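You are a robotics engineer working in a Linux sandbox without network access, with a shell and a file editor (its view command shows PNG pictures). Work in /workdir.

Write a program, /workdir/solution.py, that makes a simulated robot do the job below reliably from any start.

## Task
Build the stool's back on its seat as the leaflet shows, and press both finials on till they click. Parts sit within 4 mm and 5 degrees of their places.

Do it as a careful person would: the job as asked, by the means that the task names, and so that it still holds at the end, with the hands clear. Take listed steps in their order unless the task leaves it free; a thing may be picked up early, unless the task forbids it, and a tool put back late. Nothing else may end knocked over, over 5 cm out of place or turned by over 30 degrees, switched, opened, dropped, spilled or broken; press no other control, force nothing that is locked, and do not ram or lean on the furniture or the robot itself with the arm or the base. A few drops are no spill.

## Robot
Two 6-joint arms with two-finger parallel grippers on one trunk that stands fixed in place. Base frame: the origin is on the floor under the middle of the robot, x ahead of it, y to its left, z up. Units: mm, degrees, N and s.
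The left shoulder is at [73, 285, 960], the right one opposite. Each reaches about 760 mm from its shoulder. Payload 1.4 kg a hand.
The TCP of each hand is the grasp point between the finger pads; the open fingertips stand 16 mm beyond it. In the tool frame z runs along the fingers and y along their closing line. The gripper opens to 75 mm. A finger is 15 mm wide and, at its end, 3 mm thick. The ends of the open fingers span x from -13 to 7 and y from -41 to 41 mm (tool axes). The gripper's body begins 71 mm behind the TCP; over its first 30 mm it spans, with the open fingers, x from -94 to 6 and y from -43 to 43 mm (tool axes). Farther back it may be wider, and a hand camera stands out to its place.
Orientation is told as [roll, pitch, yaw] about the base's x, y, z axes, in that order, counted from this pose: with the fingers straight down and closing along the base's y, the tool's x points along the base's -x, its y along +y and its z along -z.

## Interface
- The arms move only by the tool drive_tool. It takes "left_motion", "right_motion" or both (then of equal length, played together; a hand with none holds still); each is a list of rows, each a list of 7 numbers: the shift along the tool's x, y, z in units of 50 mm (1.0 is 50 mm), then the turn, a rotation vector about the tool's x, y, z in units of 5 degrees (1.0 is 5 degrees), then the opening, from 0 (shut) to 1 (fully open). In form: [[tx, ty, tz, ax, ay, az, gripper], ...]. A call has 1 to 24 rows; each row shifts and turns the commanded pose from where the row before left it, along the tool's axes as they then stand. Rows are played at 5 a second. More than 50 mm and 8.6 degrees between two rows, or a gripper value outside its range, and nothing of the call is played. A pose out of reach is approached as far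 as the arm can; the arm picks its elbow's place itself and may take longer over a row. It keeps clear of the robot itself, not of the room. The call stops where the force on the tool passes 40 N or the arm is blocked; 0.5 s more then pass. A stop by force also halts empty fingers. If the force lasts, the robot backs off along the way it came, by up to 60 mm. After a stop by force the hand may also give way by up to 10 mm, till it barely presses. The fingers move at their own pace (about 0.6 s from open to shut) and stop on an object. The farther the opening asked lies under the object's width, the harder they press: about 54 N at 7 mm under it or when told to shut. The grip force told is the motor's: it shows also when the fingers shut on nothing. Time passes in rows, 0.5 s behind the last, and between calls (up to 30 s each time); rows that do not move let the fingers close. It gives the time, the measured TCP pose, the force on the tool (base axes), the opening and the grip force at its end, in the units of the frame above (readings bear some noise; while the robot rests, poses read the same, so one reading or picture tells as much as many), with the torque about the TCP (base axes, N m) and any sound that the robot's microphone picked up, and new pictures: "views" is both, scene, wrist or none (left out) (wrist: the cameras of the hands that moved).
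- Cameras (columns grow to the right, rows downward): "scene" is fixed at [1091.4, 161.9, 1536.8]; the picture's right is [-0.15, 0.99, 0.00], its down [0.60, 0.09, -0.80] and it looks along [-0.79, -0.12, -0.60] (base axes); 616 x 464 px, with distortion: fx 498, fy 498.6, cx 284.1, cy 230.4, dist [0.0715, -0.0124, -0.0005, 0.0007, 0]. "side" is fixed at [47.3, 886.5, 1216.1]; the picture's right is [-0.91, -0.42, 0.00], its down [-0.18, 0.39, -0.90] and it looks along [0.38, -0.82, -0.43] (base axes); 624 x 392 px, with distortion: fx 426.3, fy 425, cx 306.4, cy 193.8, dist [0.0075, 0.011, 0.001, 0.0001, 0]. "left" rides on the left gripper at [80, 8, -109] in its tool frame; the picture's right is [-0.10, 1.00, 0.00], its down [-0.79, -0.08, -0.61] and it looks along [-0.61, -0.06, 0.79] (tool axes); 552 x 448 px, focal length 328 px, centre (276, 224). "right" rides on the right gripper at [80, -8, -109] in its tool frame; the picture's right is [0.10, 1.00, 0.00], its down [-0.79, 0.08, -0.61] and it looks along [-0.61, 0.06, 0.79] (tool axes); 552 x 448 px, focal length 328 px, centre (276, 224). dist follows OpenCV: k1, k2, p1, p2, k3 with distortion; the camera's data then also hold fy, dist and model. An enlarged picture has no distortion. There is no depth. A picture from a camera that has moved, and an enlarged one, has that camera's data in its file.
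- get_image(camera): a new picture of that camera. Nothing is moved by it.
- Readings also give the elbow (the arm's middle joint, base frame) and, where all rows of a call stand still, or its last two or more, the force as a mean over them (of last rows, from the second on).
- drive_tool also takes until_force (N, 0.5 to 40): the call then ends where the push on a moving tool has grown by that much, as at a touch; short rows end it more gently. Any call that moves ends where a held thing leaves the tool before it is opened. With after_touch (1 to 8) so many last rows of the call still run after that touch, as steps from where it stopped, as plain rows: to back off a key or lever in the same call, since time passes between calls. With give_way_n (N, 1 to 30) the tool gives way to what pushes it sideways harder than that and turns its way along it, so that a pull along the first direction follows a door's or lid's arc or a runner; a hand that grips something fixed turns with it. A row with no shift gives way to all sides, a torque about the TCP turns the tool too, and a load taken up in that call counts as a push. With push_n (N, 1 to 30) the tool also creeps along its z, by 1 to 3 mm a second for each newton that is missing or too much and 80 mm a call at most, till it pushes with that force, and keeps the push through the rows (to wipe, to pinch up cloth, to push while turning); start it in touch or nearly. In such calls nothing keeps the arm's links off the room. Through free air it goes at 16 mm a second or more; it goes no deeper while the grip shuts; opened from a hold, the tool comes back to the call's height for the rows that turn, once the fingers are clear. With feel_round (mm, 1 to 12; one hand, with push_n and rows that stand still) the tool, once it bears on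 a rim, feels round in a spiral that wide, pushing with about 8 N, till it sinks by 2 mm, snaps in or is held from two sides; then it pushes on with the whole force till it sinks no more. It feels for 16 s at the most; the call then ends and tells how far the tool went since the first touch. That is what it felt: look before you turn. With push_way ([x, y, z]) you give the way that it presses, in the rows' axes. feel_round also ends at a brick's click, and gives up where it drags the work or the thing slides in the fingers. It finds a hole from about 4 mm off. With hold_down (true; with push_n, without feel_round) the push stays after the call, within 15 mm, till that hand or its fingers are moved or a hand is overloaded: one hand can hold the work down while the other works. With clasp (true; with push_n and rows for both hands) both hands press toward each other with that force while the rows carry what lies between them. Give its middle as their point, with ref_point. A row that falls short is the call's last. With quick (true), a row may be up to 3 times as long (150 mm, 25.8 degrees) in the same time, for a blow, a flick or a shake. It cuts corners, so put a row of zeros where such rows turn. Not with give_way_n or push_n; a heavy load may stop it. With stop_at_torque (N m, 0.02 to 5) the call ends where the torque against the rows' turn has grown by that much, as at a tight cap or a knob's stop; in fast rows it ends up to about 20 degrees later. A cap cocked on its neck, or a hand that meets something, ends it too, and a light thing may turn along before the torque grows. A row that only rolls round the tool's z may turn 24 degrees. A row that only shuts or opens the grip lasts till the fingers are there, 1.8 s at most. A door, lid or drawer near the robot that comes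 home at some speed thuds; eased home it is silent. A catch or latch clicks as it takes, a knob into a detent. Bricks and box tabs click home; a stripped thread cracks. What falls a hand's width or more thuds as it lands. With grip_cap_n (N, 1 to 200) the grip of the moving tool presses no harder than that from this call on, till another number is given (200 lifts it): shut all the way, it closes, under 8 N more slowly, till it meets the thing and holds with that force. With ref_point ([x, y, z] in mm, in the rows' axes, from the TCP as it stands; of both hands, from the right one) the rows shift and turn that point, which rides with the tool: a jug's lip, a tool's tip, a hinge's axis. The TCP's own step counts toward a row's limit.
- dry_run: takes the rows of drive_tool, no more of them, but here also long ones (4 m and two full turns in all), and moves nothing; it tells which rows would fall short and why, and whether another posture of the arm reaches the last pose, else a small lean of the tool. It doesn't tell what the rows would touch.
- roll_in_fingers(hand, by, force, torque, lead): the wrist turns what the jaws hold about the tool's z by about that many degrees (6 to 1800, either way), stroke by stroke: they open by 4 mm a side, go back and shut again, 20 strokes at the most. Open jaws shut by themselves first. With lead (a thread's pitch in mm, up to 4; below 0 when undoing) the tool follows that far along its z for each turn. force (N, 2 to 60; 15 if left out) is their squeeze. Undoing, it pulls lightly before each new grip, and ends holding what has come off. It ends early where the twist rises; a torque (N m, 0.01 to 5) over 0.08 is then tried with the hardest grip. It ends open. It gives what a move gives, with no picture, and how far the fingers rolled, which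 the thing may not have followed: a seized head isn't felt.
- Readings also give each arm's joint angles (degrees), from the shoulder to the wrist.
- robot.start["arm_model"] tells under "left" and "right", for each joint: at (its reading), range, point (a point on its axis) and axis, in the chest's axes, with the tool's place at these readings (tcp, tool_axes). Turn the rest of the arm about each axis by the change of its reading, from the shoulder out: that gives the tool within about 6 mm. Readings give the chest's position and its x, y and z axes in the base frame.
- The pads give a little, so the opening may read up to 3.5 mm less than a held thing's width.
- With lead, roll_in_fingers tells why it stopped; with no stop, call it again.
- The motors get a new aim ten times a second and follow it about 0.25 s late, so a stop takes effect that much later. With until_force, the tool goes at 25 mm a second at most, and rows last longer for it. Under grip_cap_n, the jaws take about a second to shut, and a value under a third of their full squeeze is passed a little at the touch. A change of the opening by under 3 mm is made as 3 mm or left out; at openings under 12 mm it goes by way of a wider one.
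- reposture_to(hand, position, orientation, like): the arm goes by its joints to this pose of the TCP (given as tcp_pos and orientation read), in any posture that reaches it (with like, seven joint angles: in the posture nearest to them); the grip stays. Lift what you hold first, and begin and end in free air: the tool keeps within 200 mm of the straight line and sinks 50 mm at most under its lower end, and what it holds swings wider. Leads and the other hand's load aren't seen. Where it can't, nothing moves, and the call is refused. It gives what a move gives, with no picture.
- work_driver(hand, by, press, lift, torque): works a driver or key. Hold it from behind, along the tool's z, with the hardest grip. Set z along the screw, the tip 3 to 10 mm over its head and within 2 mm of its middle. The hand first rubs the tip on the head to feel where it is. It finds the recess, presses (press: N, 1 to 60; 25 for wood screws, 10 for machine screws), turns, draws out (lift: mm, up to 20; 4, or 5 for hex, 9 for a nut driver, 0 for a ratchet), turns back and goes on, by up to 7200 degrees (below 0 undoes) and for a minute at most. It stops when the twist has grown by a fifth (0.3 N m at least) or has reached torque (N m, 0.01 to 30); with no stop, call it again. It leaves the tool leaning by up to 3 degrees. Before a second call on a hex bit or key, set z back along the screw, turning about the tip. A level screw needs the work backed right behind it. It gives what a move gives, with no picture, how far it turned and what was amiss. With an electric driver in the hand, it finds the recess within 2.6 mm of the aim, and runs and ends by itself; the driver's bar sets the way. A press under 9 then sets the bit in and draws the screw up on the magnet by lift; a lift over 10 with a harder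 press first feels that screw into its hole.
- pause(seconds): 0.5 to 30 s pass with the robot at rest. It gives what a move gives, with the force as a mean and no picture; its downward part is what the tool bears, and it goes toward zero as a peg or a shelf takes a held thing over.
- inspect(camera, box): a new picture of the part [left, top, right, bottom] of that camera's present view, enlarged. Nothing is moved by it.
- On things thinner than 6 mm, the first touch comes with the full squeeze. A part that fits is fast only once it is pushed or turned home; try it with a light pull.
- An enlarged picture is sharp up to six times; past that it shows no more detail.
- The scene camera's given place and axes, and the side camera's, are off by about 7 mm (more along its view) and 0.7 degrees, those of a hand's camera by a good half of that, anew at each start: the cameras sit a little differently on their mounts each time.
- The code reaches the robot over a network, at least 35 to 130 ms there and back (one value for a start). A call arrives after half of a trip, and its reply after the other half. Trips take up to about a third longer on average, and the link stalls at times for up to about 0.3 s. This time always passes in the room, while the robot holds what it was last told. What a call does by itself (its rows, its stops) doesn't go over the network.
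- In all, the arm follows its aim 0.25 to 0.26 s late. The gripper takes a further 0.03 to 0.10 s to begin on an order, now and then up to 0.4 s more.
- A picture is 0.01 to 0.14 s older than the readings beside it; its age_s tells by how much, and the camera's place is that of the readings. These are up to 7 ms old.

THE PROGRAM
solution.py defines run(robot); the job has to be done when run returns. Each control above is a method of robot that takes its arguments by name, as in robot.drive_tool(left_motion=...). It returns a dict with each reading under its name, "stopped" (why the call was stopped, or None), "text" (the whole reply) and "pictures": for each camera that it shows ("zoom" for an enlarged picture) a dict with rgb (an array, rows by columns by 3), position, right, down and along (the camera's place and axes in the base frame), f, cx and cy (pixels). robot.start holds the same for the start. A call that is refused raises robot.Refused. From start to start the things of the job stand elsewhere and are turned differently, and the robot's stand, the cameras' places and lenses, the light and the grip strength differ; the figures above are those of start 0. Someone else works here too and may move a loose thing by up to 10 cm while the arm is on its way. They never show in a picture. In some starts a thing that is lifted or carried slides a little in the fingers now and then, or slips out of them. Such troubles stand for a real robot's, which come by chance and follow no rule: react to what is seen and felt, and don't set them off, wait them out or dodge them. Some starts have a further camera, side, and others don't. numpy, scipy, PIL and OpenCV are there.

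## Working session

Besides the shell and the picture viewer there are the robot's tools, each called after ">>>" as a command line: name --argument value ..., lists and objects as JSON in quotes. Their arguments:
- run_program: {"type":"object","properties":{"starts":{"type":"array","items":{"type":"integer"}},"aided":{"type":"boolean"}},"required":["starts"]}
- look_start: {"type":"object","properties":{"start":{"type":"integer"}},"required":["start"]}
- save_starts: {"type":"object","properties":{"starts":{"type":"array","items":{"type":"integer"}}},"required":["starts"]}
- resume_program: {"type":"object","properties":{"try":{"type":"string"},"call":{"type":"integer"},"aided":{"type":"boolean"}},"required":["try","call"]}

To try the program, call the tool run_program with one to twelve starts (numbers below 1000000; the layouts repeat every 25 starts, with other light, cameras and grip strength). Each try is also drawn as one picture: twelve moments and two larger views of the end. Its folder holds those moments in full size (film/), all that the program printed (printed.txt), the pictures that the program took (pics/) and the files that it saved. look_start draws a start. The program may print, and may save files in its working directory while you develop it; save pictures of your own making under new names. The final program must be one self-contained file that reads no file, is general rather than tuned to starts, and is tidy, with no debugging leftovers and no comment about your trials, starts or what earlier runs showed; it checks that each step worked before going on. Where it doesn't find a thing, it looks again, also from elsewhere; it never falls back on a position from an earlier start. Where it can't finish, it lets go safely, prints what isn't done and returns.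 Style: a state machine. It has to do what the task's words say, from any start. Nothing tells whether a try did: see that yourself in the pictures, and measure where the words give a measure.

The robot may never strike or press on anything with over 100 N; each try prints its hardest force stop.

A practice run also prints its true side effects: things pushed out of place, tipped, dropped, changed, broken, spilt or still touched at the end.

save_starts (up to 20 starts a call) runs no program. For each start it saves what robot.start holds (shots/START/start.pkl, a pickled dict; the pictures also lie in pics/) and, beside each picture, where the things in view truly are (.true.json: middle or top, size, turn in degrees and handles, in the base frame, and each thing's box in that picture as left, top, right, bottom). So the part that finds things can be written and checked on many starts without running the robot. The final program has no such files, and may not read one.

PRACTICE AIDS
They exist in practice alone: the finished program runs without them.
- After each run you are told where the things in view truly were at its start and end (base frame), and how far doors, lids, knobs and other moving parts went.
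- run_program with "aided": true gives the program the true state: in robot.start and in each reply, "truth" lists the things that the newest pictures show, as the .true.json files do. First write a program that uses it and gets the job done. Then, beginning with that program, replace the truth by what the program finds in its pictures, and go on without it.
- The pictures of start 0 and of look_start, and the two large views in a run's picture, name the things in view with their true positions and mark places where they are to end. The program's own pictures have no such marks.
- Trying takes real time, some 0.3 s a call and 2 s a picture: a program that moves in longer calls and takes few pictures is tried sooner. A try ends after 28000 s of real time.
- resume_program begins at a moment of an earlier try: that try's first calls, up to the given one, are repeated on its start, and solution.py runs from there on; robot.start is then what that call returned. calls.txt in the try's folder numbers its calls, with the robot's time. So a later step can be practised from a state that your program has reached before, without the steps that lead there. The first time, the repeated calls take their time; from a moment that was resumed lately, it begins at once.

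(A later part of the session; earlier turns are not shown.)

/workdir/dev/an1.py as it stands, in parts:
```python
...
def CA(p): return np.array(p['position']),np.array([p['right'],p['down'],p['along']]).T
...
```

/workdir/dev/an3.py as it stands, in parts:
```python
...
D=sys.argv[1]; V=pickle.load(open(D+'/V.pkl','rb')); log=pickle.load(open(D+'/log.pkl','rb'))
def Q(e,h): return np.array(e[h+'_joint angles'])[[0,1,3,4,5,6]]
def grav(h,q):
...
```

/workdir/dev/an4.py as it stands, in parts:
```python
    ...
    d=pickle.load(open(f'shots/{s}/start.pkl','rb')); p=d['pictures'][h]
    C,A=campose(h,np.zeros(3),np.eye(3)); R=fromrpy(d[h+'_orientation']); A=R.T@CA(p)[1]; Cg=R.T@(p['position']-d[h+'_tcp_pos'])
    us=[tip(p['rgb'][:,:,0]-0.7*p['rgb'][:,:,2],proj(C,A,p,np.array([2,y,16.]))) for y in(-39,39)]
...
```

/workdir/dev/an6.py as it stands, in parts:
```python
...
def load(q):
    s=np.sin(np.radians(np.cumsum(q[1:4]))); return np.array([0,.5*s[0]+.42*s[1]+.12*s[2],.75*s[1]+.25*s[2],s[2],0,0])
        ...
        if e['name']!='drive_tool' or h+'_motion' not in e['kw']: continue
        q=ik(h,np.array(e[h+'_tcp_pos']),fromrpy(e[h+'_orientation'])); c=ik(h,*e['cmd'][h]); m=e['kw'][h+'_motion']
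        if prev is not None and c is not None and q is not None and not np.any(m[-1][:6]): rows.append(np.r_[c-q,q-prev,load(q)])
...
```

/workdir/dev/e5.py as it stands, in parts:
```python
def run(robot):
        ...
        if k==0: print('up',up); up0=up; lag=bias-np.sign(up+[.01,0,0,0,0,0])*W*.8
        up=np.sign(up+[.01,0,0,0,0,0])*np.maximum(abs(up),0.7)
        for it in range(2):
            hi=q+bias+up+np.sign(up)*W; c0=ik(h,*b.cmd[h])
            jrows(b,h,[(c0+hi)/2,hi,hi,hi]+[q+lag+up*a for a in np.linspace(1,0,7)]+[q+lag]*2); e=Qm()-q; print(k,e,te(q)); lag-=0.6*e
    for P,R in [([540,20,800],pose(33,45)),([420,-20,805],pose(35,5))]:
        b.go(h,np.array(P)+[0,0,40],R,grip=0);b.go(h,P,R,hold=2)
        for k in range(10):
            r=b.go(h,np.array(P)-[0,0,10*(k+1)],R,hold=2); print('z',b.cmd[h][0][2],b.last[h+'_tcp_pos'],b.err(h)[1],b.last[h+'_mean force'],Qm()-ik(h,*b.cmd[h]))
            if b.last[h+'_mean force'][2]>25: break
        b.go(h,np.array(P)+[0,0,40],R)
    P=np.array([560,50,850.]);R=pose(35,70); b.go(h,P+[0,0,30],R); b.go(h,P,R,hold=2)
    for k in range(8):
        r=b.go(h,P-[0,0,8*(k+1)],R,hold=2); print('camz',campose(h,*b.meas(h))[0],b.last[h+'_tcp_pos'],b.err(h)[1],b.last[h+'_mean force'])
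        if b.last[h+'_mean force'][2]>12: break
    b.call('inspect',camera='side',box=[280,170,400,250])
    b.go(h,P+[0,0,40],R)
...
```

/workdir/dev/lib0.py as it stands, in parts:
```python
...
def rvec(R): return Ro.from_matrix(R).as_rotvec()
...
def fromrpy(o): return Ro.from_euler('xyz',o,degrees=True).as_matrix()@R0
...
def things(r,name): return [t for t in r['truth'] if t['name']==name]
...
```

```bash
mkdir -p /workdir/src; cd /workdir; cat > src/a_arm.py <<'E'
"""Builds the stool's back: six spindles, two posts, the rail and two finials.

Places are in the seat's frame (mm, degrees): the origin is the middle of the arc of holes, on the
seat's top, and x points to the arc's crown. The holes also serve as the pattern on which each arm
learns how far its readings are off. Parts are found by fitting their outlines to the pictures of
the two hand cameras.
"""

import cv2
import numpy as np
from scipy.spatial.transform import Rotation


class Trouble(Exception):
    """A step did not work; the state machine decides what follows."""


# ---------------------------------------------------------------------------------------- geometry

UP = np.array([0.0, 0.0, 1.0])
CHANCE = np.random.default_rng(1)


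def norm(vectors):
    return np.linalg.norm(vectors, axis=-1)


def unit(vectors):
    return vectors / (norm(vectors)[..., None] + 1e-12)


def heading(degrees):
    angle = np.radians(degrees)
    return np.stack([np.cos(angle), np.sin(angle), 0 * angle], -1)


def bearing(vectors):
    return np.degrees(np.arctan2(vectors[..., 1], vectors[..., 0]))


def wrap(degrees):
    return (degrees + 180) % 360 - 180


def frame(origin=(0, 0, 0), turn=(0, 0, 0), axes=None):
    """4 x 4 poses from origins and either rotation vectors or axes (columns)."""
    if axes is None:
        turn = np.asarray(turn, float)
        axes = Rotation.from_rotvec(np.radians(turn.reshape(-1, 3))).as_matrix().reshape(turn.shape + (3,))
    origin = np.asarray(origin, float)
    pose = np.zeros(np.broadcast_shapes(origin.shape[:-1], axes.shape[:-2]) + (4, 4))
    pose[..., :3, :3], pose[..., :3, 3], pose[..., 3, 3] = axes, origin, 1
    return pose


def place(pose):
    return pose[..., :3, 3]


def turn_of(pose):
    return Rotation.from_matrix(pose[..., :3, :3]).as_rotvec(degrees=True)


def inverse(pose):
    return np.linalg.inv(pose)


def apply(pose, points):
    return points @ np.swapaxes(pose[..., :3, :3], -1, -2) + place(pose)[..., None, :]


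def spun(yaw):
    return frame(turn=np.multiply.outer(yaw, UP))


def hand_pose(point, yaw, tilt):
    """The fingers point down, raised by tilt toward the heading yaw."""
    return frame(point) @ spun(yaw) @ frame(turn=np.multiply.outer(180 - np.asarray(tilt), [0, 1, 0]))


def moved_balls(pose, balls):
    """Balls are rows of x, y, z and radius."""
    centres = apply(pose, balls[:, :3])
    return np.concatenate([centres, np.broadcast_to(balls[:, 3:], centres.shape[:-1] + (1,))], -1)


# -------------------------------------------------------------------------------------------- arms

JOINT_LOW = np.array([-148.0, -88, 17, -88, 2, -118])
JOINT_HIGH = np.array([173.0, 118, 175, 88, 178, 118])
FRICTION = np.array([0.3, 1.3, 0.85, 0.8, 0.45, 0.45])    # how far a sliding joint trails its aim
LEAST_SLIDE = np.array([0.55, 0.8, 0.8, 0.8, 0.9, 0.9])   # a way that surely takes up a joint's play
FULL_OPENING = 75.0
FINGERTIP = np.array([6.0, 0.0, 15.5])                    # the corner that the hand's camera sees
SHOULDERS = {"left": np.array([60.0, 300, 960]), "right": np.array([60.0, -300, 960])}
FIRST_LOOK = np.array([430.0, 50, 770])                   # the middle of the bench, in the base frame

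# An arm's errors: joint zeros, its place, the camera's shift and turn, sag and play of the joints.
ZERO, SHIFT, LENS_SHIFT, LENS_TURN, SAG, PLAY = (slice(*ends) for ends in
                                                 [(0, 6), (6, 9), (9, 12), (12, 15), (15, 18), (18, 24)])
ERROR_SPREAD = np.r_[[2.0] * 6, [18.0] * 3, [4.0] * 3, [0.45] * 3, 0.6, 0.6, 0.3, [0.08] * 6]
VIEW_SPREAD = np.r_[[0.08] * 6, [0.4] * 3, np.zeros(15)]  # what changes from picture to picture
USUAL_PLAY = -np.array([0.1, 0.05, 0.0, 0.05, 0.1, 0.1])

FINGER_SHAPE = np.array([  # x, z and thickness, in the tool's frame
    [3, 13, 4], [-3, 13, 4], [-9, 7, 4], [3, 2, 5], [-15, -3, 5], [2, -12, 7], [-10, -15, 7], [-24, -17, 7],
    [0, -28, 12], [-18, -32, 12], [-35, -32, 11], [-2, -45, 17], [-25, -50, 17], [-50, -50, 15],
    [-4, -61, 21], [-30, -62, 21], [-55, -62, 21], [-78, -63, 18]], float)
PALM_BALLS = np.array([[x, y, -87, 18] for x in (-78, -44, -10) for y in (-30, 0, 30)]
                      + [[-44, 0, -125, 32], [-44, 0, -160, 36], [-85, 0, -175, 40]], float)


def chain(side, joints):
    """The tool's pose and the shoulder, elbow and wrist, measured from the arm's foot."""
    q = np.moveaxis(np.radians(joints), -1, 0)[..., None]
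    out = heading(joints[..., 0] * side)
    across = np.cross(UP, out)

    def pitched(angle):
        return np.sin(angle) * out + np.cos(angle) * UP

    shoulder = 20 * out
    elbow = shoulder + 264 * pitched(q[1])
    wrist = elbow + 245 * pitched(q[1] + q[2]) + 60 * pitched(q[1] + q[2] - np.pi / 2)
    pitch = q[1] + q[2] + q[3]
    under = pitched(pitch + np.pi / 2)
    z = np.sin(q[4]) * pitched(pitch) + side * np.cos(q[4]) * across
    x = np.cos(q[5]) * under + side * np.sin(q[5]) * np.cross(z, under)
    tcp = wrist + 74 * pitched(pitch) + 166.3 * z + 44 * x
    return frame(tcp, axes=np.stack([x, np.cross(z, x), z], -1)), (shoulder, elbow, wrist)


def unchain(side, pose):
    """Joint angles for poses measured from the arm's foot; NaN where they are out of reach."""
    x, z = pose[..., :3, 0], pose[..., :3, 2]
    knuckle = place(pose) - 166.3 * z - 44 * x
    out = heading(bearing(knuckle))
    pitch = np.arctan2((z * out).sum(-1), z[..., 2]) % (2 * np.pi)
    reach = (knuckle * out).sum(-1) - 20 - 74 * np.sin(pitch)
    rise = knuckle[..., 2] - 74 * np.cos(pitch)
    forearm = np.hypot(245, 60)
    with np.errstate(invalid="ignore"):
        bend = np.arccos((reach ** 2 + rise ** 2 - 264 ** 2 - forearm ** 2) / (2 * 264 * forearm))
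    lift = np.arctan2(reach, rise) - np.arctan2(forearm * np.sin(bend), 264 + forearm * np.cos(bend))
    elbow = bend + np.arctan2(60, 245)
    under = np.cos(pitch)[..., None] * out - np.sin(pitch)[..., None] * UP
    swivel = np.arccos(np.clip(side * (z * np.cross(UP, out)).sum(-1), -1, 1))
    roll = np.arctan2((x * np.cross(z, under)).sum(-1), (x * under).sum(-1))
    swing = np.radians(bearing(out))
    return np.degrees(np.stack([swing * side, lift, elbow, pitch - lift - elbow, swivel, roll * side], -1))


def room(joints):
    """Degrees left to the nearest joint limit; negative where the pose is out of reach."""
    return np.nan_to_num(np.minimum(joints - JOINT_LOW, JOINT_HIGH - joints).min(-1), nan=-99)


def weight_on(joints):
    """The share of their greatest load that the three pitching joints bear."""
    levers = np.sin(np.radians(np.cumsum(joints[..., 1:4], -1)))
    return levers @ np.array([[0.46, 0, 0], [0.4, 0.75, 0], [0.14, 0.25, 1]])


class Arm:
    """One arm: what it reads, how far that is off, and its motions, which are planned in joint angles."""

    def __init__(self, robot, name):
        self.robot, self.name = robot, name
        self.side = 1 if name == "right" else -1
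        along, right = unit(np.array([-0.6093, 0.0597 * self.side, 0.7907])), np.array([0.0976 * self.side, 0.9952, 0])
        self.mount = frame([80.1, -7.9 * self.side, -109.1],
                           axes=np.stack([np.cross(np.cross(along, right), along), np.cross(along, right), along], -1))
        self.expected = np.zeros(len(ERROR_SPREAD))
        self.expected[SHIFT], self.expected[PLAY] = SHOULDERS[name] - FIRST_LOOK, USUAL_PLAY
        self.spread = ERROR_SPREAD.copy()
        self.error, self.doubt = self.expected.copy(), np.diag(self.spread ** 2)
        self.sightings, self.white = [], np.ones(3)
        self.play, self.bias = np.zeros(6), np.zeros(6)
        self.load = np.zeros((0, 4))
        self.joints = None
        self.read(robot.start)
        self.aim, self.opening = self.joints, min(self.width, FULL_OPENING)

    def read(self, reply):
        axes = Rotation.from_euler("xyz", reply[self.name + "_orientation"], degrees=True).as_matrix()
        joints = self.joints_at(frame(reply[self.name + "_tcp_pos"], axes=axes * [-1, 1, -1]))
        if np.isnan(joints).any():
            joints = np.delete(np.array(reply[self.name + "_joint angles"], float), 2)
        if self.joints is not None:
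            self.play = np.clip(self.play + (joints - self.joints) / 0.15, -1, 1)
        self.joints, self.width, self.reply = joints, reply[self.name + "_width"], reply
        self.force = np.array(reply.get(self.name + "_mean force", reply[self.name + "_force"]))

    def joints_at(self, read_pose):
        return unchain(self.side, frame(-SHOULDERS[self.name]) @ read_pose)

    def true_joints(self, joints, play, error):
        sag = np.insert(weight_on(joints) * error[..., SAG], [0, 3, 3], 0, -1)
        return joints + error[..., ZERO] + sag + play * error[..., PLAY]

    def pose_at(self, joints, play=0, error=None):
        """The tool's true pose at these readings."""
        error = self.error if error is None else error
        return frame(error[..., SHIFT]) @ chain(self.side, self.true_joints(joints, play, error))[0]

    def lens(self, error=None):
        """The camera's true pose on the tool."""
        error = self.error if error is None else error
        return frame(turn=error[..., LENS_TURN]) @ frame(error[..., LENS_SHIFT]) @ self.mount

    @property
    def pose(self):
        return self.pose_at(self.joints, self.play)

    @property
    def foot(self):
        return self.error[SHIFT]

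    def solve(self, pose):
        """The readings at which the tool truly has this pose."""
        true = unchain(self.side, frame(-self.foot) @ pose)
        first = true - self.error[ZERO]
        return first + true - self.true_joints(first, 0, self.error)

    def line(self, start, end, step=8.0):
        """Joint angles along a straight way between two poses."""
        turn = turn_of(end @ inverse(start))
        count = int(max(norm(place(end) - place(start)) / step, norm(turn) / 3)) + 2
        shares = np.linspace(0, 1, count)[:, None]
        axes = frame(turn=shares * turn)[:, :3, :3] @ start[:3, :3]
        return self.solve(frame(place(start) + shares * (place(end) - place(start)), axes=axes))

    def balls(self, joints, opening=None):
        """The arm, the hand and what it holds, as balls."""
        x, z, thickness = FINGER_SHAPE.T
        y = ((self.opening if opening is None else opening) + thickness) / 2
        lens = place(self.lens()) + [3, 0, -4]
        stalk = [np.r_[lens + share * (np.array([-14, 0, -140]) - lens), 7] for share in (0.3, 0.55)]
        hand = np.vstack([np.c_[x, y, z, thickness / 2], np.c_[x, -y, z, thickness / 2], PALM_BALLS,
                          np.r_[lens, 17], *stalk, self.load])
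        pose, (shoulder, elbow, wrist) = chain(self.side, self.true_joints(joints, 0, self.error))
        links = np.stack([(shoulder + 2 * elbow) / 3] + [elbow + (wrist - elbow) * k / 5 for k in range(6)], -2)
        links = np.concatenate([links, np.full(links.shape[:-1] + (1,), 45.0)], -1)
        return np.concatenate([moved_balls(pose, hand), links], -2) + np.r_[self.foot, 0]

    def play_rows(self, aims, **options):
        """Sends joint aims, one a row, as the tool's own steps."""
        aims = np.clip(aims, JOINT_LOW + 0.5, JOINT_HIGH - 0.5)
        for first in range(0, len(aims), 24):
            part = aims[first:first + 24]
            poses = chain(self.side, np.vstack([self.aim, part]))[0]
            steps = inverse(poses[:-1]) @ poses[1:]
            rows = np.c_[place(steps) / 50, turn_of(steps) / 5, np.full(len(part), self.opening / FULL_OPENING)]
            self.read(self.robot.drive_tool(**{self.name + "_motion": rows.tolist()}, **options))
            self.aim = part[-1]
            if self.reply["stopped"]:
                self.aim = self.joints
                raise Trouble(f"the {self.name} arm was stopped: {self.reply['stopped']}")

    def paced(self, waypoints, speed):
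        """Rows that pass the waypoints at up to speed (mm a row), easing in and out."""
        dense = np.vstack([np.linspace(a, b, 12) for a, b in zip(waypoints[:-1], waypoints[1:])])
        poses = chain(self.side, dense)[0]
        steps = inverse(poses[:-1]) @ poses[1:]
        way = np.r_[0, np.cumsum(np.maximum(norm(place(steps)), 5.5 * norm(turn_of(steps))) + 1e-6)]
        count = int(way[-1] / speed) + 3
        paces = np.minimum(1, np.minimum(np.arange(count) + 1, count - np.arange(count)) / 3)
        marks = np.cumsum(paces) / paces.sum() * way[-1]
        return np.stack([np.interp(marks, way, column) for column in dense.T], -1)

    def drag(self, way):
        return self.bias + FRICTION * np.clip(way / 0.4, -1, 1)

    def sweep(self, waypoints, speed=38):
        """A quick move through free air."""
        ways = np.diff(np.vstack([self.joints, waypoints]), axis=0)
        rows = self.paced(np.vstack([self.aim, waypoints + self.bias + 0.6 * (self.drag(ways) - self.bias)]), speed)
        self.play_rows(np.vstack([rows, rows[-1:]]))

    def glide(self, path, speed=10, **options):
        """A slow move that keeps close to its path, because the joints' friction is allowed for."""
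        if room(path).min() < 1:
            raise Trouble(f"the {self.name} arm cannot reach along the way")
        rows = self.paced(path, speed)
        ahead = np.vstack([rows[1:], rows[-1:]]) - np.vstack([path[:1], rows[:-1]])
        aims = rows + self.drag(ahead * len(rows) * 0.5)
        self.play_rows(np.vstack([self.paced(np.array([self.aim, aims[0]]), 30), aims[1:], aims[-1], aims[-1]]), **options)

    def glide_to(self, pose, speed=10, **options):
        self.glide(self.line(self.pose_at(self.joints), pose), speed, **options)

    def approach(self, pose, back, tolerance=1.0, point=(0, 0, 0), tries=3):
        """Comes to a pose from the offset back with all joints sliding, again till point (on the tool) is there."""
        goal, start = self.solve(pose), self.solve(frame(back) @ pose)
        if min(room(goal), room(start)) < 1:
            raise Trouble(f"the {self.name} arm cannot reach the place")
        way = np.where(goal - start > -0.3, 1, -1) * np.maximum(abs(goal - start), LEAST_SLIDE)
        for _ in range(tries):
            run_up = goal - way + self.drag(-way)
            slide = np.linspace(goal - way, goal, 7) + self.drag(way)
            self.play_rows(np.vstack([self.paced(np.array([self.aim, run_up]), 20), run_up, slide, slide[[-1, -1]]]))
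            self.bias = self.bias + 0.8 * np.clip(goal - self.joints, -1.2, 1.2)
            if norm(apply(self.pose_at(self.joints), np.array([point])) - apply(pose, np.array([point]))) < tolerance:
                break

    def grip(self, opening, **options):
        self.opening = opening
        self.play_rows(np.tile(self.aim, (3, 1)), **options)


class Space:
    """What stands in the arms' way, and ways round it."""

    MARGIN = 28.0

    def __init__(self, arms):
        self.arms, self.boxes, self.things = arms, {}, {}

    def clearance(self, arm, joints, opening=None, ignore=()):
        """For each set of joint angles, the gap between the arm and what is nearest."""
        balls = arm.balls(joints, opening)
        centres, gaps = balls[..., :3], np.full(balls.shape[:-1], 200.0)
        plinth = arm.foot - SHOULDERS[arm.name] + np.array([[-200, -480, 0], [145, 480, 895]])
        for low, high in [plinth] + [box for name, box in self.boxes.items() if name not in ignore]:
            outside = np.maximum(low - centres, centres - high)
            gaps = np.minimum(gaps, norm(np.maximum(outside, 0)) + np.minimum(outside.max(-1), 0))
        others = np.vstack([other.balls(other.joints) + [0, 0, 0, 8] for other in self.arms if other is not arm]
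                           + [thing for name, thing in self.things.items() if name not in ignore]).astype(np.float32)
        flat = centres.reshape(-1, 3).astype(np.float32)
        squares = (flat ** 2).sum(1)[:, None] + (others[:, :3] ** 2).sum(1) - 2 * flat @ others[:, :3].T
        nearest = (np.sqrt(np.maximum(squares, 0)) - others[:, 3]).min(1).reshape(gaps.shape)
        return (np.minimum(gaps, nearest) - balls[..., 3]).min(-1)

    def usable(self, arm, joints, gap, **options):
        """Which of these sets of joint angles are within the limits and keep the gap."""
        good = room(joints) > 4
        if good.any():
            good[good] = self.clearance(arm, joints[good], **options) > gap
        return good

    def route(self, arm, goal):
        """Waypoints to the goal: straight if that is clear, else the shortest clear detour."""
        ends = np.array([arm.joints, goal])
        poses, end_gaps = arm.pose_at(ends), self.clearance(arm, ends)

        def slack(vias):
            joints = arm.paced(np.vstack([ends[0], *vias, goal]), 22)
            from_ends = norm(place(arm.pose_at(joints))[:, None] - place(poses))
            need = np.minimum((end_gaps - 3 + 0.15 * from_ends).min(1), self.MARGIN)
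            return (self.clearance(arm, joints) - need).min()

        def length(vias):
            return (norm(np.diff(np.vstack([ends[0], *vias, goal]), axis=0) * [8, 8, 6, 3, 3, 1.5])).sum()

        detours = [np.zeros((0, 6))]
        for scale in (20, 40, 70, 100, 140, 180):
            for _ in range(30):
                shifts = scale * (CHANCE.normal(size=(2, 3)) * 0.35 + UP * CHANCE.uniform(0, 1.4, (2, 1)))
                shifts += unit(arm.foot - place(poses)) * scale * CHANCE.uniform(0, 1.2, (2, 1))
                vias = arm.solve(frame(shifts) @ poses)
                vias = vias[(room(vias) > 4) & (CHANCE.random(2) < 0.85)]
                detours += [vias] if len(vias) else []
        best = -np.inf, None
        for vias in sorted(detours, key=length):
            best = max(best, (slack(vias), vias), key=lambda pair: pair[0])
            if best[0] >= 0:
                break
        if best[0] < -0.6 * self.MARGIN:
            raise Trouble(f"the {arm.name} arm finds no clear way")
        return np.vstack([best[1], goal])

    def travel(self, arm, goal):
        if room(goal) < 1:
            raise Trouble(f"the {arm.name} arm cannot reach the place")
        arm.sweep(self.route(arm, goal))
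E
cat > src/b_see.py <<'E'


# ---------------------------------------------------------------------------------------- pictures

HOLE_ANGLES = (np.arange(8) - 3.5) * 19.571
HOLES = 132.0 * heading(HOLE_ANGLES)
HOLE_RADII = np.array([9.0] + [6.3] * 6 + [9.0])
HOLE_SHADOWS = HOLES - 0.6 * UP   # the dark disc of a hole lies a little under its rim
TABLE = -28.0
FOCAL, PICTURE = 328.5, np.array([552, 448])
PALE_HUE, BROWN_HUE, RED_HUE = 65.0, 46.0, 20.0


def eye_pose(eye, target, roll=0.0, above=16.0):
    """A hand camera's pose that shows the target in the part of the picture that the fingers leave free."""
    along = unit(np.asarray(target, float) - eye)
    right = unit(np.cross(UP, along))
    axes = np.stack([right, np.cross(along, right), along], -1)
    return frame(eye, axes=axes) @ spun(roll) @ frame(turn=[-above, 0, 0])


def rays(camera, points):
    """Where points lie in a camera's view, as tangents."""
    local = (points - place(camera)[..., None, :]) @ camera[..., :3, :3]
    return local[..., :2] / np.maximum(local[..., 2:], 1.0)


def hue_and_strength(rgb):
    logs = np.log(rgb + 4)
    a, b = logs[..., 0] - logs[..., 1], logs[..., 1] - logs[..., 2]
    return np.degrees(np.arctan2(b, a)), np.hypot(a, b)


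class View:
    """A picture of a hand camera, with the readings at which it was taken."""

    def __init__(self, arm, picture):
        self.arm, self.play = arm, arm.play
        axes = np.array([picture["right"], picture["down"], picture["along"]]).T
        self.joints = arm.joints_at(frame(picture["position"], axes=axes) @ inverse(arm.mount))
        if np.isnan(self.joints).any():
            self.joints = arm.joints
        self.rgb = np.asarray(picture["rgb"])
        self.focal, self.centre = picture["f"], np.array([picture["cx"], picture["cy"]]) - 0.5
        self.jitter = np.zeros(len(ERROR_SPREAD))
        self.layers = {}

    @property
    def tool(self):
        return self.arm.pose_at(self.joints, self.play, self.arm.error + self.jitter)

    @property
    def camera(self):
        return self.tool @ self.arm.lens()

    def pixels(self, points):
        return rays(self.camera, points) * self.focal + self.centre

    def sample(self, image, pixels):
        return cv2.remap(image, pixels.astype(np.float32), None, cv2.INTER_LINEAR, borderMode=cv2.BORDER_CONSTANT)

    def layer(self, hue):
        """The picture's colours, and as a fourth channel how well they fit wood or paint of this hue."""
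        if hue not in self.layers:
            rgb = cv2.GaussianBlur(self.rgb.astype(np.float32), (0, 0), 0.7) / self.arm.white.astype(np.float32)
            hues, strength = hue_and_strength(rgb)
            fit = np.exp(-0.5 * ((hues - hue) / 8) ** 4 / (1 + ((hues - hue) / 12) ** 2))
            fit *= np.clip((strength - 0.1) / 0.12, 0, 1) * np.clip((rgb[..., 0] - 25) / 30, 0, 1)
            self.layers[hue] = np.dstack([rgb, fit]).astype(np.float32)
        return self.layers[hue]

    def plan(self, image, low, high, height, step):
        """A level plane as the picture shows it, and the points of that plane."""
        x, y = np.meshgrid(np.arange(low[0], high[0], step), np.arange(low[1], high[1], step), indexing="ij")
        points = np.stack([x, y, np.full(x.shape, height)], -1)
        return self.sample(image, self.pixels(points)), points

    def dark_discs(self, low, high, step=0.5):
        """Points of the seat's plane at which a round hole shows."""
        red = self.rgb[..., 0].astype(np.float32)
        red = cv2.GaussianBlur(red, (0, 0), 0.5 * max(1, self.focal / FOCAL))
        plan, points = self.plan(red + 1, low, high, HOLE_SHADOWS[0, 2], step)
        found = []
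        for radius in np.unique(HOLE_RADII):
            half = int((radius + 3.5) / step)
            distance = np.hypot(*np.mgrid[-half:half + 1, -half:half + 1]) * step
            disc = np.clip((distance - radius) / 1.5 + 0.5, 0, 1).astype(np.float32)
            match = cv2.matchTemplate(plan, disc, cv2.TM_CCOEFF_NORMED)
            for i, j in np.argwhere((match > 0.8) & (match == cv2.dilate(match, np.ones((9, 9)))))[:200]:
                patch, peak = plan[i:i + 2 * half + 1, j:j + 2 * half + 1], match[i - 1:i + 2, j - 1:j + 2]
                rim = patch[disc == 1]
                if peak.size < 9 or patch.min() < 0.5 or patch[disc == 0].mean() > 0.62 * rim.mean() or rim.mean() < 25:
                    continue
                slope = np.array([peak[2, 1] - peak[0, 1], peak[1, 2] - peak[1, 0], 0]) / 2
                bend = 2 * peak[1, 1] - np.array([peak[2, 1] + peak[0, 1], peak[1, 2] + peak[1, 0], 0]) + 1e-6
                found.append((peak[1, 1], points[i + half, j + half] + step * slope / bend))
        discs = []
        for _, point in sorted(found, key=lambda pair: -pair[0]):
            discs += [point] if all(norm(point - other) > 10 for other in discs) else []
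        return np.array(discs).reshape(-1, 3)


# ------------------------------------------------------------------------------------- calibration

class Sighting:
    """The holes that one view showed; it outlives the picture."""

    def __init__(self, view):
        self.joints, self.play = view.joints, view.play
        self.holes, self.seen = np.arange(8), np.zeros((8, 2))
        self.noise = 0.25 / view.focal + 0.12 / norm(HOLES - place(view.camera))

    def linear(self, arm):
        """The holes' predicted rays, their slopes by the arm's errors, and their own scatter."""
        errors = arm.error + np.vstack([np.zeros(len(arm.error)), 0.01 * np.eye(len(arm.error))])
        cameras = arm.pose_at(self.joints, self.play, errors) @ arm.lens(errors)
        predicted = rays(cameras, HOLE_SHADOWS[self.holes]).reshape(len(errors), -1)
        slopes = (predicted[1:] - predicted[0]).T / 0.01
        scatter = slopes * VIEW_SPREAD ** 2 @ slopes.T + np.diag(np.repeat(self.noise[self.holes], 2) ** 2)
        return predicted[0], slopes, scatter


def match_holes(predicted, covariance, seen):
    """Pairs holes with seen discs so that as many as possible agree with one another."""
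    best = 0, {}
    for seed in [(hole, disc) for hole in range(len(predicted) // 2) for disc in range(len(seen))]:
        mean, spread, pairs, worth = predicted, covariance, {}, 0
        while len(pairs) < len(predicted) // 2:
            blocks = np.array([spread[k:k + 2, k:k + 2] for k in range(0, len(mean), 2)]) + 1e-12 * np.eye(2)
            misses = seen - mean.reshape(-1, 1, 2)
            costs = np.einsum("hdi,hij,hdj->hd", misses, np.linalg.inv(blocks), misses)
            costs[list(pairs)], costs[:, list(pairs.values())] = np.inf, np.inf
            doubt = costs + np.log(np.linalg.det(blocks))[:, None]
            hole, disc = np.unravel_index(np.where(costs < 16, doubt, np.inf).argmin(), costs.shape) if pairs else seed
            if not costs[hole, disc] < 16:
                break
            gain = spread[:, 2 * hole:2 * hole + 2] @ np.linalg.inv(blocks[hole])
            mean, spread = mean + gain @ misses[hole, disc], spread - gain @ spread[2 * hole:2 * hole + 2]
            pairs[hole], worth = disc, worth + 17 - costs[hole, disc]
        best = max(best, (worth, pairs), key=lambda pair: pair[0])
    return best[1]


def calibrate(arm, rounds=2):
    """Fits the arm's errors to all of its sightings."""
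    for _ in range(rounds):
        knowledge, pull = np.diag(arm.spread ** -2.0), (arm.expected - arm.error) / arm.spread ** 2
        for sighting in arm.sightings:
            predicted, slopes, scatter = sighting.linear(arm)
            weighted = np.linalg.solve(scatter, slopes).T
            knowledge, pull = knowledge + weighted @ slopes, pull + weighted @ (sighting.seen.ravel() - predicted)
        arm.doubt = np.linalg.inv(knowledge)
        arm.error = arm.error + arm.doubt @ pull


def register(view, holes=range(8), least=2):
    """Ties a view to the open holes that it shows, and returns their numbers."""
    arm, sighting = view.arm, Sighting(view)
    reach = 25 if len(arm.sightings) > 2 else 90
    seen = rays(view.camera, view.dark_discs(HOLES.min(0) - reach, HOLES.max(0) + reach))
    sighting.holes = np.array(holes, int)
    if min(len(seen), len(sighting.holes)) < least:
        return []
    predicted, slopes, scatter = sighting.linear(arm)
    rough = 3 if arm.sightings else 30
    pairs = match_holes(predicted, 2 * slopes @ arm.doubt @ slopes.T + rough * scatter, seen)
    if len(pairs) < least:
        return []
    sighting.holes, sighting.seen = sighting.holes[list(pairs)], seen[list(pairs.values())]
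    arm.sightings.append(sighting)
    calibrate(arm, 1 if len(arm.sightings) > 5 else 3)
    predicted, slopes, scatter = sighting.linear(arm)
    view.jitter = VIEW_SPREAD ** 2 * (slopes.T @ np.linalg.solve(scatter, sighting.seen.ravel() - predicted))
    return list(sighting.holes)


def find_arc(view):
    """The shift and turn of the arc of holes in a view whose frame is still a guess, or None."""
    discs = view.dark_discs((-260, -380), (420, 380), step=1.0)
    best = 0, None
    for yaw in range(-40, 41, 4):
        pattern = apply(spun(yaw), HOLES)
        for shift in (discs[:, None] - pattern).reshape(-1, 3):
            misses = norm((pattern + shift)[:, None] - discs).min(1)
            best = max(best, (np.exp(-(misses / 20) ** 2).sum() - abs(yaw) / 60, frame(shift) @ spun(yaw)),
                       key=lambda pair: pair[0])
    return best[1] if best[0] > 5.5 else None


def find_fingertips(views):
    """The camera's shift on the tool, from the open fingertips that all these views show; or None."""
    arm = views[0].arm
    warmth = np.max([view.rgb[..., 0] - 0.7 * view.rgb[..., 2] for view in views], 0).astype(np.float32)
    tips = FINGERTIP + np.outer([-1, 1], [0, arm.width / 2 + 1.5, 0])
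    sights = []
    for left, top in (rays(arm.mount, tips) * FOCAL + views[0].centre - [28, 32]).astype(int):
        patch = cv2.resize(warmth[top:top + 64, left:left + 56], None, fx=4, fy=4, interpolation=cv2.INTER_CUBIC)
        dark = patch < (np.median(patch[:40]) + np.percentile(patch[150:], 12)) / 2
        count, labels = cv2.connectedComponents(dark.astype(np.uint8))
        finger = dark & (labels == np.bincount(labels[-1][dark[-1]], minlength=count).argmax())
        row = finger.any(1).argmax()
        if not 0 < row < 215 or not 11.5 < finger[row + 40].sum() / 4 < 19.5:
            return None
        pixel = [left + (np.nonzero(finger[row + 4:row + 16])[1].mean() + 0.5) / 4 - 0.5, top + row / 4 - 0.5]
        sights.append(arm.mount[:3, :3] @ np.r_[(pixel - views[0].centre) / FOCAL, 1])
    sights = np.array(sights)
    depths, misfit = np.linalg.lstsq(np.c_[-sights[0], sights[1]], tips[1] - tips[0], rcond=None)[:2]
    return (tips - sights * depths[:, None]).mean(0) - place(arm.mount) if misfit[0] < 6 else None


def table_white(views):
    """The colour of the grey table top beside the seat, scaled to a mean of one."""
    ring = np.concatenate([radius * heading(np.arange(-100, 101, 3)) + TABLE * UP for radius in (195, 215, 235)])
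    colours = np.vstack([view.sample(view.rgb, view.pixels(ring[None]))[0] for view in views]).astype(float)
    colours = colours[(colours.min(1) > 50) & (colours.max(1) < 250) & (hue_and_strength(colours)[1] < 0.38)]
    return np.median(colours / colours.mean(1, keepdims=True), 0) if len(colours) > 20 else np.ones(3)
E
cat > src/dbg.py <<'E'


# ===== development only
import pickle, traceback, time
np.set_printoptions(precision=2, suppress=True, linewidth=200)
class Logged:
    def __init__(s, robot):
        s.r = robot; s.start = robot.start; s.Refused = robot.Refused; s.log = []; s.t0 = time.time()
        s.log.append(dict(name='start', kw={}, reply=s.strip(robot.start)))
    def strip(s, r):
        e = {k: v for k, v in r.items() if k != 'pictures'}
        e['pictures'] = {c: {k: v for k, v in p.items() if k != 'rgb'} for c, p in r.get('pictures', {}).items()}
        return e
    def __getattr__(s, name):
        def call(**kw):
            try: r = getattr(s.r, name)(**kw)
            except s.Refused as e:
                s.log.append(dict(name=name, kw=kw, refused=str(e))); print('REFUSED', name, e); raise
            s.log.append(dict(name=name, kw=kw, reply=s.strip(r)))
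            if r.get('stopped'): print('STOPPED', len(s.log) - 1, r['stopped'])
            if 'clock' in r: s.clock = r['clock']
            return r
        return call
    def save(s):
        if not getattr(s.r, 'replay', False): pickle.dump(s.log, open('log.pkl', 'wb'))
E
cat > tools/replay.py <<'E'
import pickle,glob,cv2,numpy as np
class End(BaseException): pass
class Replay:
    replay=True
    class Refused(Exception): pass
    def __init__(s,D,upto=10**9):
        s.log=pickle.load(open(D+'/log.pkl','rb')); s.n=0; s.upto=upto; s.D=D
        num=lambda f:int(f.split('/')[-1].split('_')[0])
        fs={c:sorted(glob.glob(f'{D}/pics/*_{c}.png'),key=num) for c in('left','right','zoom','scene','side')}
        need={c:sum(c in e.get('reply',{}).get('pictures',{}) for e in s.log) for c in fs}
        for c in fs: fs[c]=[None]*(need[c]-len(fs[c]))+fs[c][max(0,len(fs[c])-need[c]):]
        for e in s.log:
            for c,p in e.get('reply',{}).get('pictures',{}).items(): p['file']=fs[c].pop(0)
        s.start=s.reply(0)
    def reply(s,n):
        r=dict(s.log[n]['reply']); r['pictures']={c:dict(p,rgb=np.ascontiguousarray(cv2.imread(p['file'])[:,:,::-1]) if p['file'] else None) for c,p in r['pictures'].items()}; return r
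    def __getattr__(s,name):
        def call(**kw):
            s.n+=1
            if s.n>=len(s.log) or s.n>s.upto: raise End('end of log')
            if s.log[s.n]['name']!=name: raise End(f'diverged at {s.n}: {name} vs {s.log[s.n]["name"]}')
            if 'refused' in s.log[s.n]: raise s.Refused(s.log[s.n]['refused'])
            return s.reply(s.n)
        return call
E
cat > dev/t1.py <<'E'
import pickle,time,sys
exec(open('src/a_arm.py').read()+open('src/b_see.py').read())
np.set_printoptions(precision=2,suppress=True,linewidth=200)
class R: pass
r=R(); r.start=pickle.load(open('shots/1/start.pkl','rb'))
arms=[Arm(r,n) for n in('left','right')]
for a in arms:
    print(a.joints,r.start[a.name+'_joint angles'],place(a.pose)+FIRST_LOOK, a.solve(a.pose), View(a,r.start['pictures'][a.name]).joints, a.mount[:3,:3].T@a.mount[:3,:3]-np.eye(3))
s=Space(arms); s.boxes['table']=np.array([[-300,-900,-100],[600,900,TABLE]])
L=arms[0]
for eye in [(-180,0,380),(-180,50,350),(-200,30,330)]:
    q=L.solve(eye_pose(np.array(eye,float),(60,0,0))@inverse(L.lens())); print(q,room(q))
t=time.time(); print(s.route(L,q),time.time()-t, L.paced(np.array([L.joints,q]),38).shape)
print(hand_pose([0,0,0],0,60))
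v=View(L,r.start['pictures']['left']); t=time.time(); print(v.dark_discs((-260,-380),(420,380),1.0),find_arc(v),time.time()-t)
E
python dev/t1.py
```

```text
[46.72 21.57 79.84 78.24 90.5  46.02] [46.7, 21.5, 0.0, 79.9, 78.2, 90.5, 46.0] [271.1  31.8 975.1] [46.72 21.57 79.84 78.24 90.5  46.02] [46.72 21.56 79.95 78.14 90.46 46.05] [[-0.  0. -0.]
 [ 0. -0.  0.]
 [-0.  0. -0.]]
[-51.53   3.36 103.29  73.25  90.34 -50.93] [-51.6, 3.3, 0.0, 103.4, 73.2, 90.3, -51.0] [ 194.3 -525.5  970.7] [-51.53   3.36 103.29  73.25  90.34 -50.93] [-51.38   3.18 103.48  73.2   90.36 -50.84] [[-0. -0.  0.]
 [-0. -0.  0.]
 [ 0.  0. -0.]]
[39.16 30.49 46.23 95.08 96.62 44.29] -7.084244115873915
[36.31 19.82 68.26 79.82 95.46 29.56] 8.177936707514391
[39.87 15.21 77.69 73.04 99.05 37.77] 14.962805861507519
[[39.87 15.21 77.69 73.04 99.05 37.77]] 0.07267069816589355 (5, 6)
[[-0.5   0.    0.87  0.  ]
 [ 0.    1.    0.    0.  ]
 [-0.87  0.   -0.5   0.  ]
 [ 0.    0.    0.    1.  ]]
[[ 119.58  -93.91   -0.6 ]
 [ 120.61   28.1    -0.6 ]
 [ 358.67  259.56   -0.6 ]
 [  93.62 -126.82   -0.6 ]
 [ 138.46  285.21   -0.6 ]
 [ 133.1   -53.88   -0.6 ]
 [ 133.7   -11.54   -0.6 ]
 [ 401.12  277.39   -0.6 ]] None 0.5118153095245361
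```

```bash
cd /workdir; python - <<'E'
import sys
sys.path.insert(0,'dev')
from an1 import *
for h in ['left','right']:
    o=[]
    for p in load('runs/006_start1'):
        if p['cam']!=h: continue
        e=p['e']['state']; R=fromrpy(e[h+'_orientation']); o.append(np.r_[R.T@(np.array(p['position'])-e[h+'_tcp_pos']),np.degrees(rvec(R.T@CA(p)[1]))])
    print(np.mean(o,0),np.std(o,0))
    d=pickle.load(open('shots/1/start.pkl','rb')); p=d['pictures'][h]; R=fromrpy(d[h+'_orientation']); print(R.T@(np.array(p['position'])-d[h+'_tcp_pos']))
E
```

```text
[  79.74    7.66 -108.9   -28.48  -31.31   91.75] [0.14 0.2  0.17 0.03 0.04 0.02]
[  80.16    7.8  -108.73]
[  80.     -7.21 -109.01  -30.58  -27.69   81.09] [0.25 0.2  0.15 0.04 0.03 0.02]
[  80.02   -7.01 -109.09]
```

```bash
cd /workdir; python - <<'E'
s=open('src/a_arm.py').read()
a=s.index("        along, right = unit(np.array([-0.6093"); b=s.index("        self.expected = np.zeros")
s=s[:a]+"        self.mount = inverse(read_pose(robot.start, name)) @ picture_pose(robot.start[\"pictures\"][name])\n"+s[b:]
s=s.replace('''        axes = Rotation.from_euler("xyz", reply[self.name + "_orientation"], degrees=True).as_matrix()
        joints = self.joints_at(frame(reply[self.name + "_tcp_pos"], axes=axes * [-1, 1, -1]))
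''','''        joints = self.joints_at(read_pose(reply, self.name))
''')
s=s.replace('''    def joints_at(self, read_pose):
        return unchain(self.side, frame(-SHOULDERS[self.name]) @ read_pose)''','''    def joints_at(self, reading):
        return unchain(self.side, frame(-SHOULDERS[self.name]) @ reading)''')
s=s.replace('''class Arm:''','''def read_pose(reply, name):
    axes = Rotation.from_euler("xyz", reply[name + "_orientation"], degrees=True).as_matrix()
    return frame(reply[name + "_tcp_pos"], axes=axes * [-1, 1, -1])


def picture_pose(picture):
    axes = np.array([picture["right"], picture["down"], picture["along"]]).T
    return frame(picture["position"], axes=Rotation.from_matrix(axes).as_matrix())


class Arm:''')
open('src/a_arm.py','w').write(s)
s=open('src/b_see.py').read()
s=s.replace('''        axes = np.array([picture["right"], picture["down"], picture["along"]]).T
        self.joints = arm.joints_at(frame(picture["position"], axes=axes) @ inverse(arm.mount))''','''        self.joints = arm.joints_at(picture_pose(picture) @ inverse(arm.mount))''')
open('src/b_see.py','w').write(s)
E
cat > src/d_job.py <<'E'


# ----------------------------------------------------------------------------------------- the job

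SEAT_BOX = np.array([[-146.0, -161, TABLE], [161, 161, 0]])
ARC_MIDDLE = np.array([95.0, 0, 0])


class Bench:
    """The two arms, their cameras and what is known to stand round them."""

    def __init__(self, robot):
        self.robot = robot
        self.left, self.right = Arm(robot, "left"), Arm(robot, "right")
        self.space = Space([self.left, self.right])
        self.space.boxes["table"] = np.array([[-600, -1200, TABLE - 100], [900, 1200, TABLE]])
        self.space.boxes["unseen"] = np.array([[-600, -1200, TABLE], [900, 1200, 165]])

    def other(self, arm):
        return self.right if arm is self.left else self.left

    def picture(self, arm, around=None):
        """A new view; with around, enlarged to show those points."""
        if around is None:
            return View(arm, self.robot.get_image(camera=arm.name)["pictures"][arm.name])
        pixels = rays(arm.pose @ arm.lens(), around) * FOCAL + PICTURE / 2
        size = PICTURE * np.clip(((np.ptp(pixels, axis=0) + 40) / PICTURE).max(), 0.25, 1)
        low = np.clip((pixels.min(0) + pixels.max(0) - size) / 2, 0, PICTURE - size)
        box = [int(edge) for edge in np.r_[low, low + size]]
        return View(arm, self.robot.inspect(camera=arm.name, box=box)["pictures"]["zoom"])

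    def eye_joints(self, arm, target, azimuth, elevation, distance, roll=0.0, above=16.0):
        toward_eye = np.cos(np.radians(elevation)) * heading(azimuth) + np.sin(np.radians(elevation)) * UP
        return arm.solve(eye_pose(target + distance * toward_eye, target, roll, above) @ inverse(arm.lens()))

    def go_look(self, arm, target, azimuth, elevation, distance, roll=0.0, above=16.0, gap=25):
        """Brings the camera to the place nearest to the wanted one that is free; False if there is none."""
        wanted = np.array([azimuth, elevation, distance, roll, above])
        changes = np.vstack([np.zeros(5), CHANCE.normal(size=(160, 5)) * np.linspace(0.2, 1.6, 160)[:, None]])
        places = wanted + changes[np.argsort(norm(changes))] * [12, 7, 0.12 * distance, 12, 2.5]
        joints = np.array([self.eye_joints(arm, target, *spot) for spot in places])
        for goal in joints[self.space.usable(arm, joints, gap) & (room(joints) > 7)][:3]:
            try:
                waypoints = self.space.route(arm, goal)
            except Trouble:
                continue
            arm.sweep(waypoints)
            return True
        return False

    def park(self, arm):
        self.space.travel(arm, np.array([-12.0, -12, 100, 62, 90, 0]))

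    def find_seat(self):
        """Finds the arc of holes and makes it the frame of all places."""
        arm = self.left
        for target in [(70, 0, 0), (70, 140, 0), (70, -140, 0), (200, 0, 0), (-30, 0, 0)]:
            if not self.go_look(arm, np.array(target, float), 170, 53, 420):
                continue
            view = self.picture(arm)
            arc = find_arc(view)
            if arc is None:
                continue
            for each in (self.left, self.right):
                each.expected[SHIFT] = apply(inverse(arc), (SHOULDERS[each.name] - FIRST_LOOK)[None])[0]
                each.expected[0] = -each.side * turn_of(arc)[2]
                each.spread[0], each.spread[SHIFT] = 5, 35
                each.error, each.doubt = each.expected.copy(), np.diag(each.spread ** 2)
            if register(view, least=6):
                return view
            for each in (self.left, self.right):
                each.error[SHIFT], each.error[0] = SHOULDERS[each.name] - FIRST_LOOK, 0
        raise Trouble("the seat's holes were not found")

    def learn_arm(self, arm, views):
        """Looks at the holes from several sides, to learn the arm's errors and the camera's place and tint."""
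        home, good = bearing(arm.foot - ARC_MIDDLE), len(views)
        spots = [(0, 55, 380, 0), (-28, 45, 330, 25), (25, 40, 330, -25), (0, 62, 270, 35), (-8, 22, 250, 0),
                 (-35, 30, 260, -20), (15, 50, 300, 0), (-15, 35, 300, 10), (0, 45, 350, -15)]
        for number, (azimuth, elevation, distance, roll) in enumerate(spots):
            if self.go_look(arm, ARC_MIDDLE, home + arm.side * azimuth, elevation, distance, roll):
                views.append(self.picture(arm))
                good += bool(register(views[-1], least=5))
            shift = find_fingertips(views) if number >= 4 and good >= 5 else None
            if shift is not None:
                arm.expected[LENS_SHIFT], arm.spread[LENS_SHIFT] = shift, [0.7, 0.4, 0.9]
                arm.white = table_white(views)
                calibrate(arm, 3)
                return views
        raise Trouble(f"the {arm.name} arm's errors could not be learnt")
E
cat > dev/x1.py <<'E'
def show(a):
    print(a.name,len(a.sightings),'zero',a.error[ZERO],'foot',a.foot,'lens',a.error[9:15],'sag',a.error[SAG],'play',a.error[PLAY],'white',a.white)
    for s in a.sightings:
        p,sl,sc=s.linear(a); r=s.seen.ravel()-p; print('   ',sorted(s.holes.tolist()),'rms px %.2f chi %.1f'%(np.sqrt((r**2).mean())*FOCAL,r@np.linalg.solve(sc,r)/len(r)),s.joints)
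def run(robot):
    robot=Logged(robot)
    try:
        b=Bench(robot); L,R=b.left,b.right
        v=b.find_seat(); print('seat',SHOULDERS['left']-L.foot)
        b.space.boxes['seat']=SEAT_BOX
        b.space.boxes['unseen']=np.array([[-600,-1200,TABLE],[900,-215,175]])
        b.learn_arm(L,[v]); show(L); b.park(L)
        b.learn_arm(R,[]); show(R)
        T=np.array([50.,-320,40])
        for az,el,d in [(130,45,380),(175,45,360),(220,45,380)]:
            print(b.go_look(R,T,az,el,d,above=8)); v=b.picture(R); print(register(v))
        b.space.boxes['unseen']=np.array([[-25,-400,TABLE],[140,-235,175]])
        print(b.go_look(R,np.array([124.5,-250,80]),110,12,260,above=0)); v=b.picture(R)
        for z in (20,90,150): b.picture(R,np.array([[124.5,-250,z-35],[124.5,-250,z+35]]))
        for z in (20,80,130): b.picture(R,np.array([[54.5,-250,z-35],[54.5,-250,z+35]]))
        print('clock',robot.clock)
    except Exception: traceback.print_exc(file=__import__('sys').stdout)
    finally: robot.save()
E
cat src/a_arm.py src/b_see.py src/d_job.py src/dbg.py dev/x1.py > solution.py
```

```text
(no output)
```

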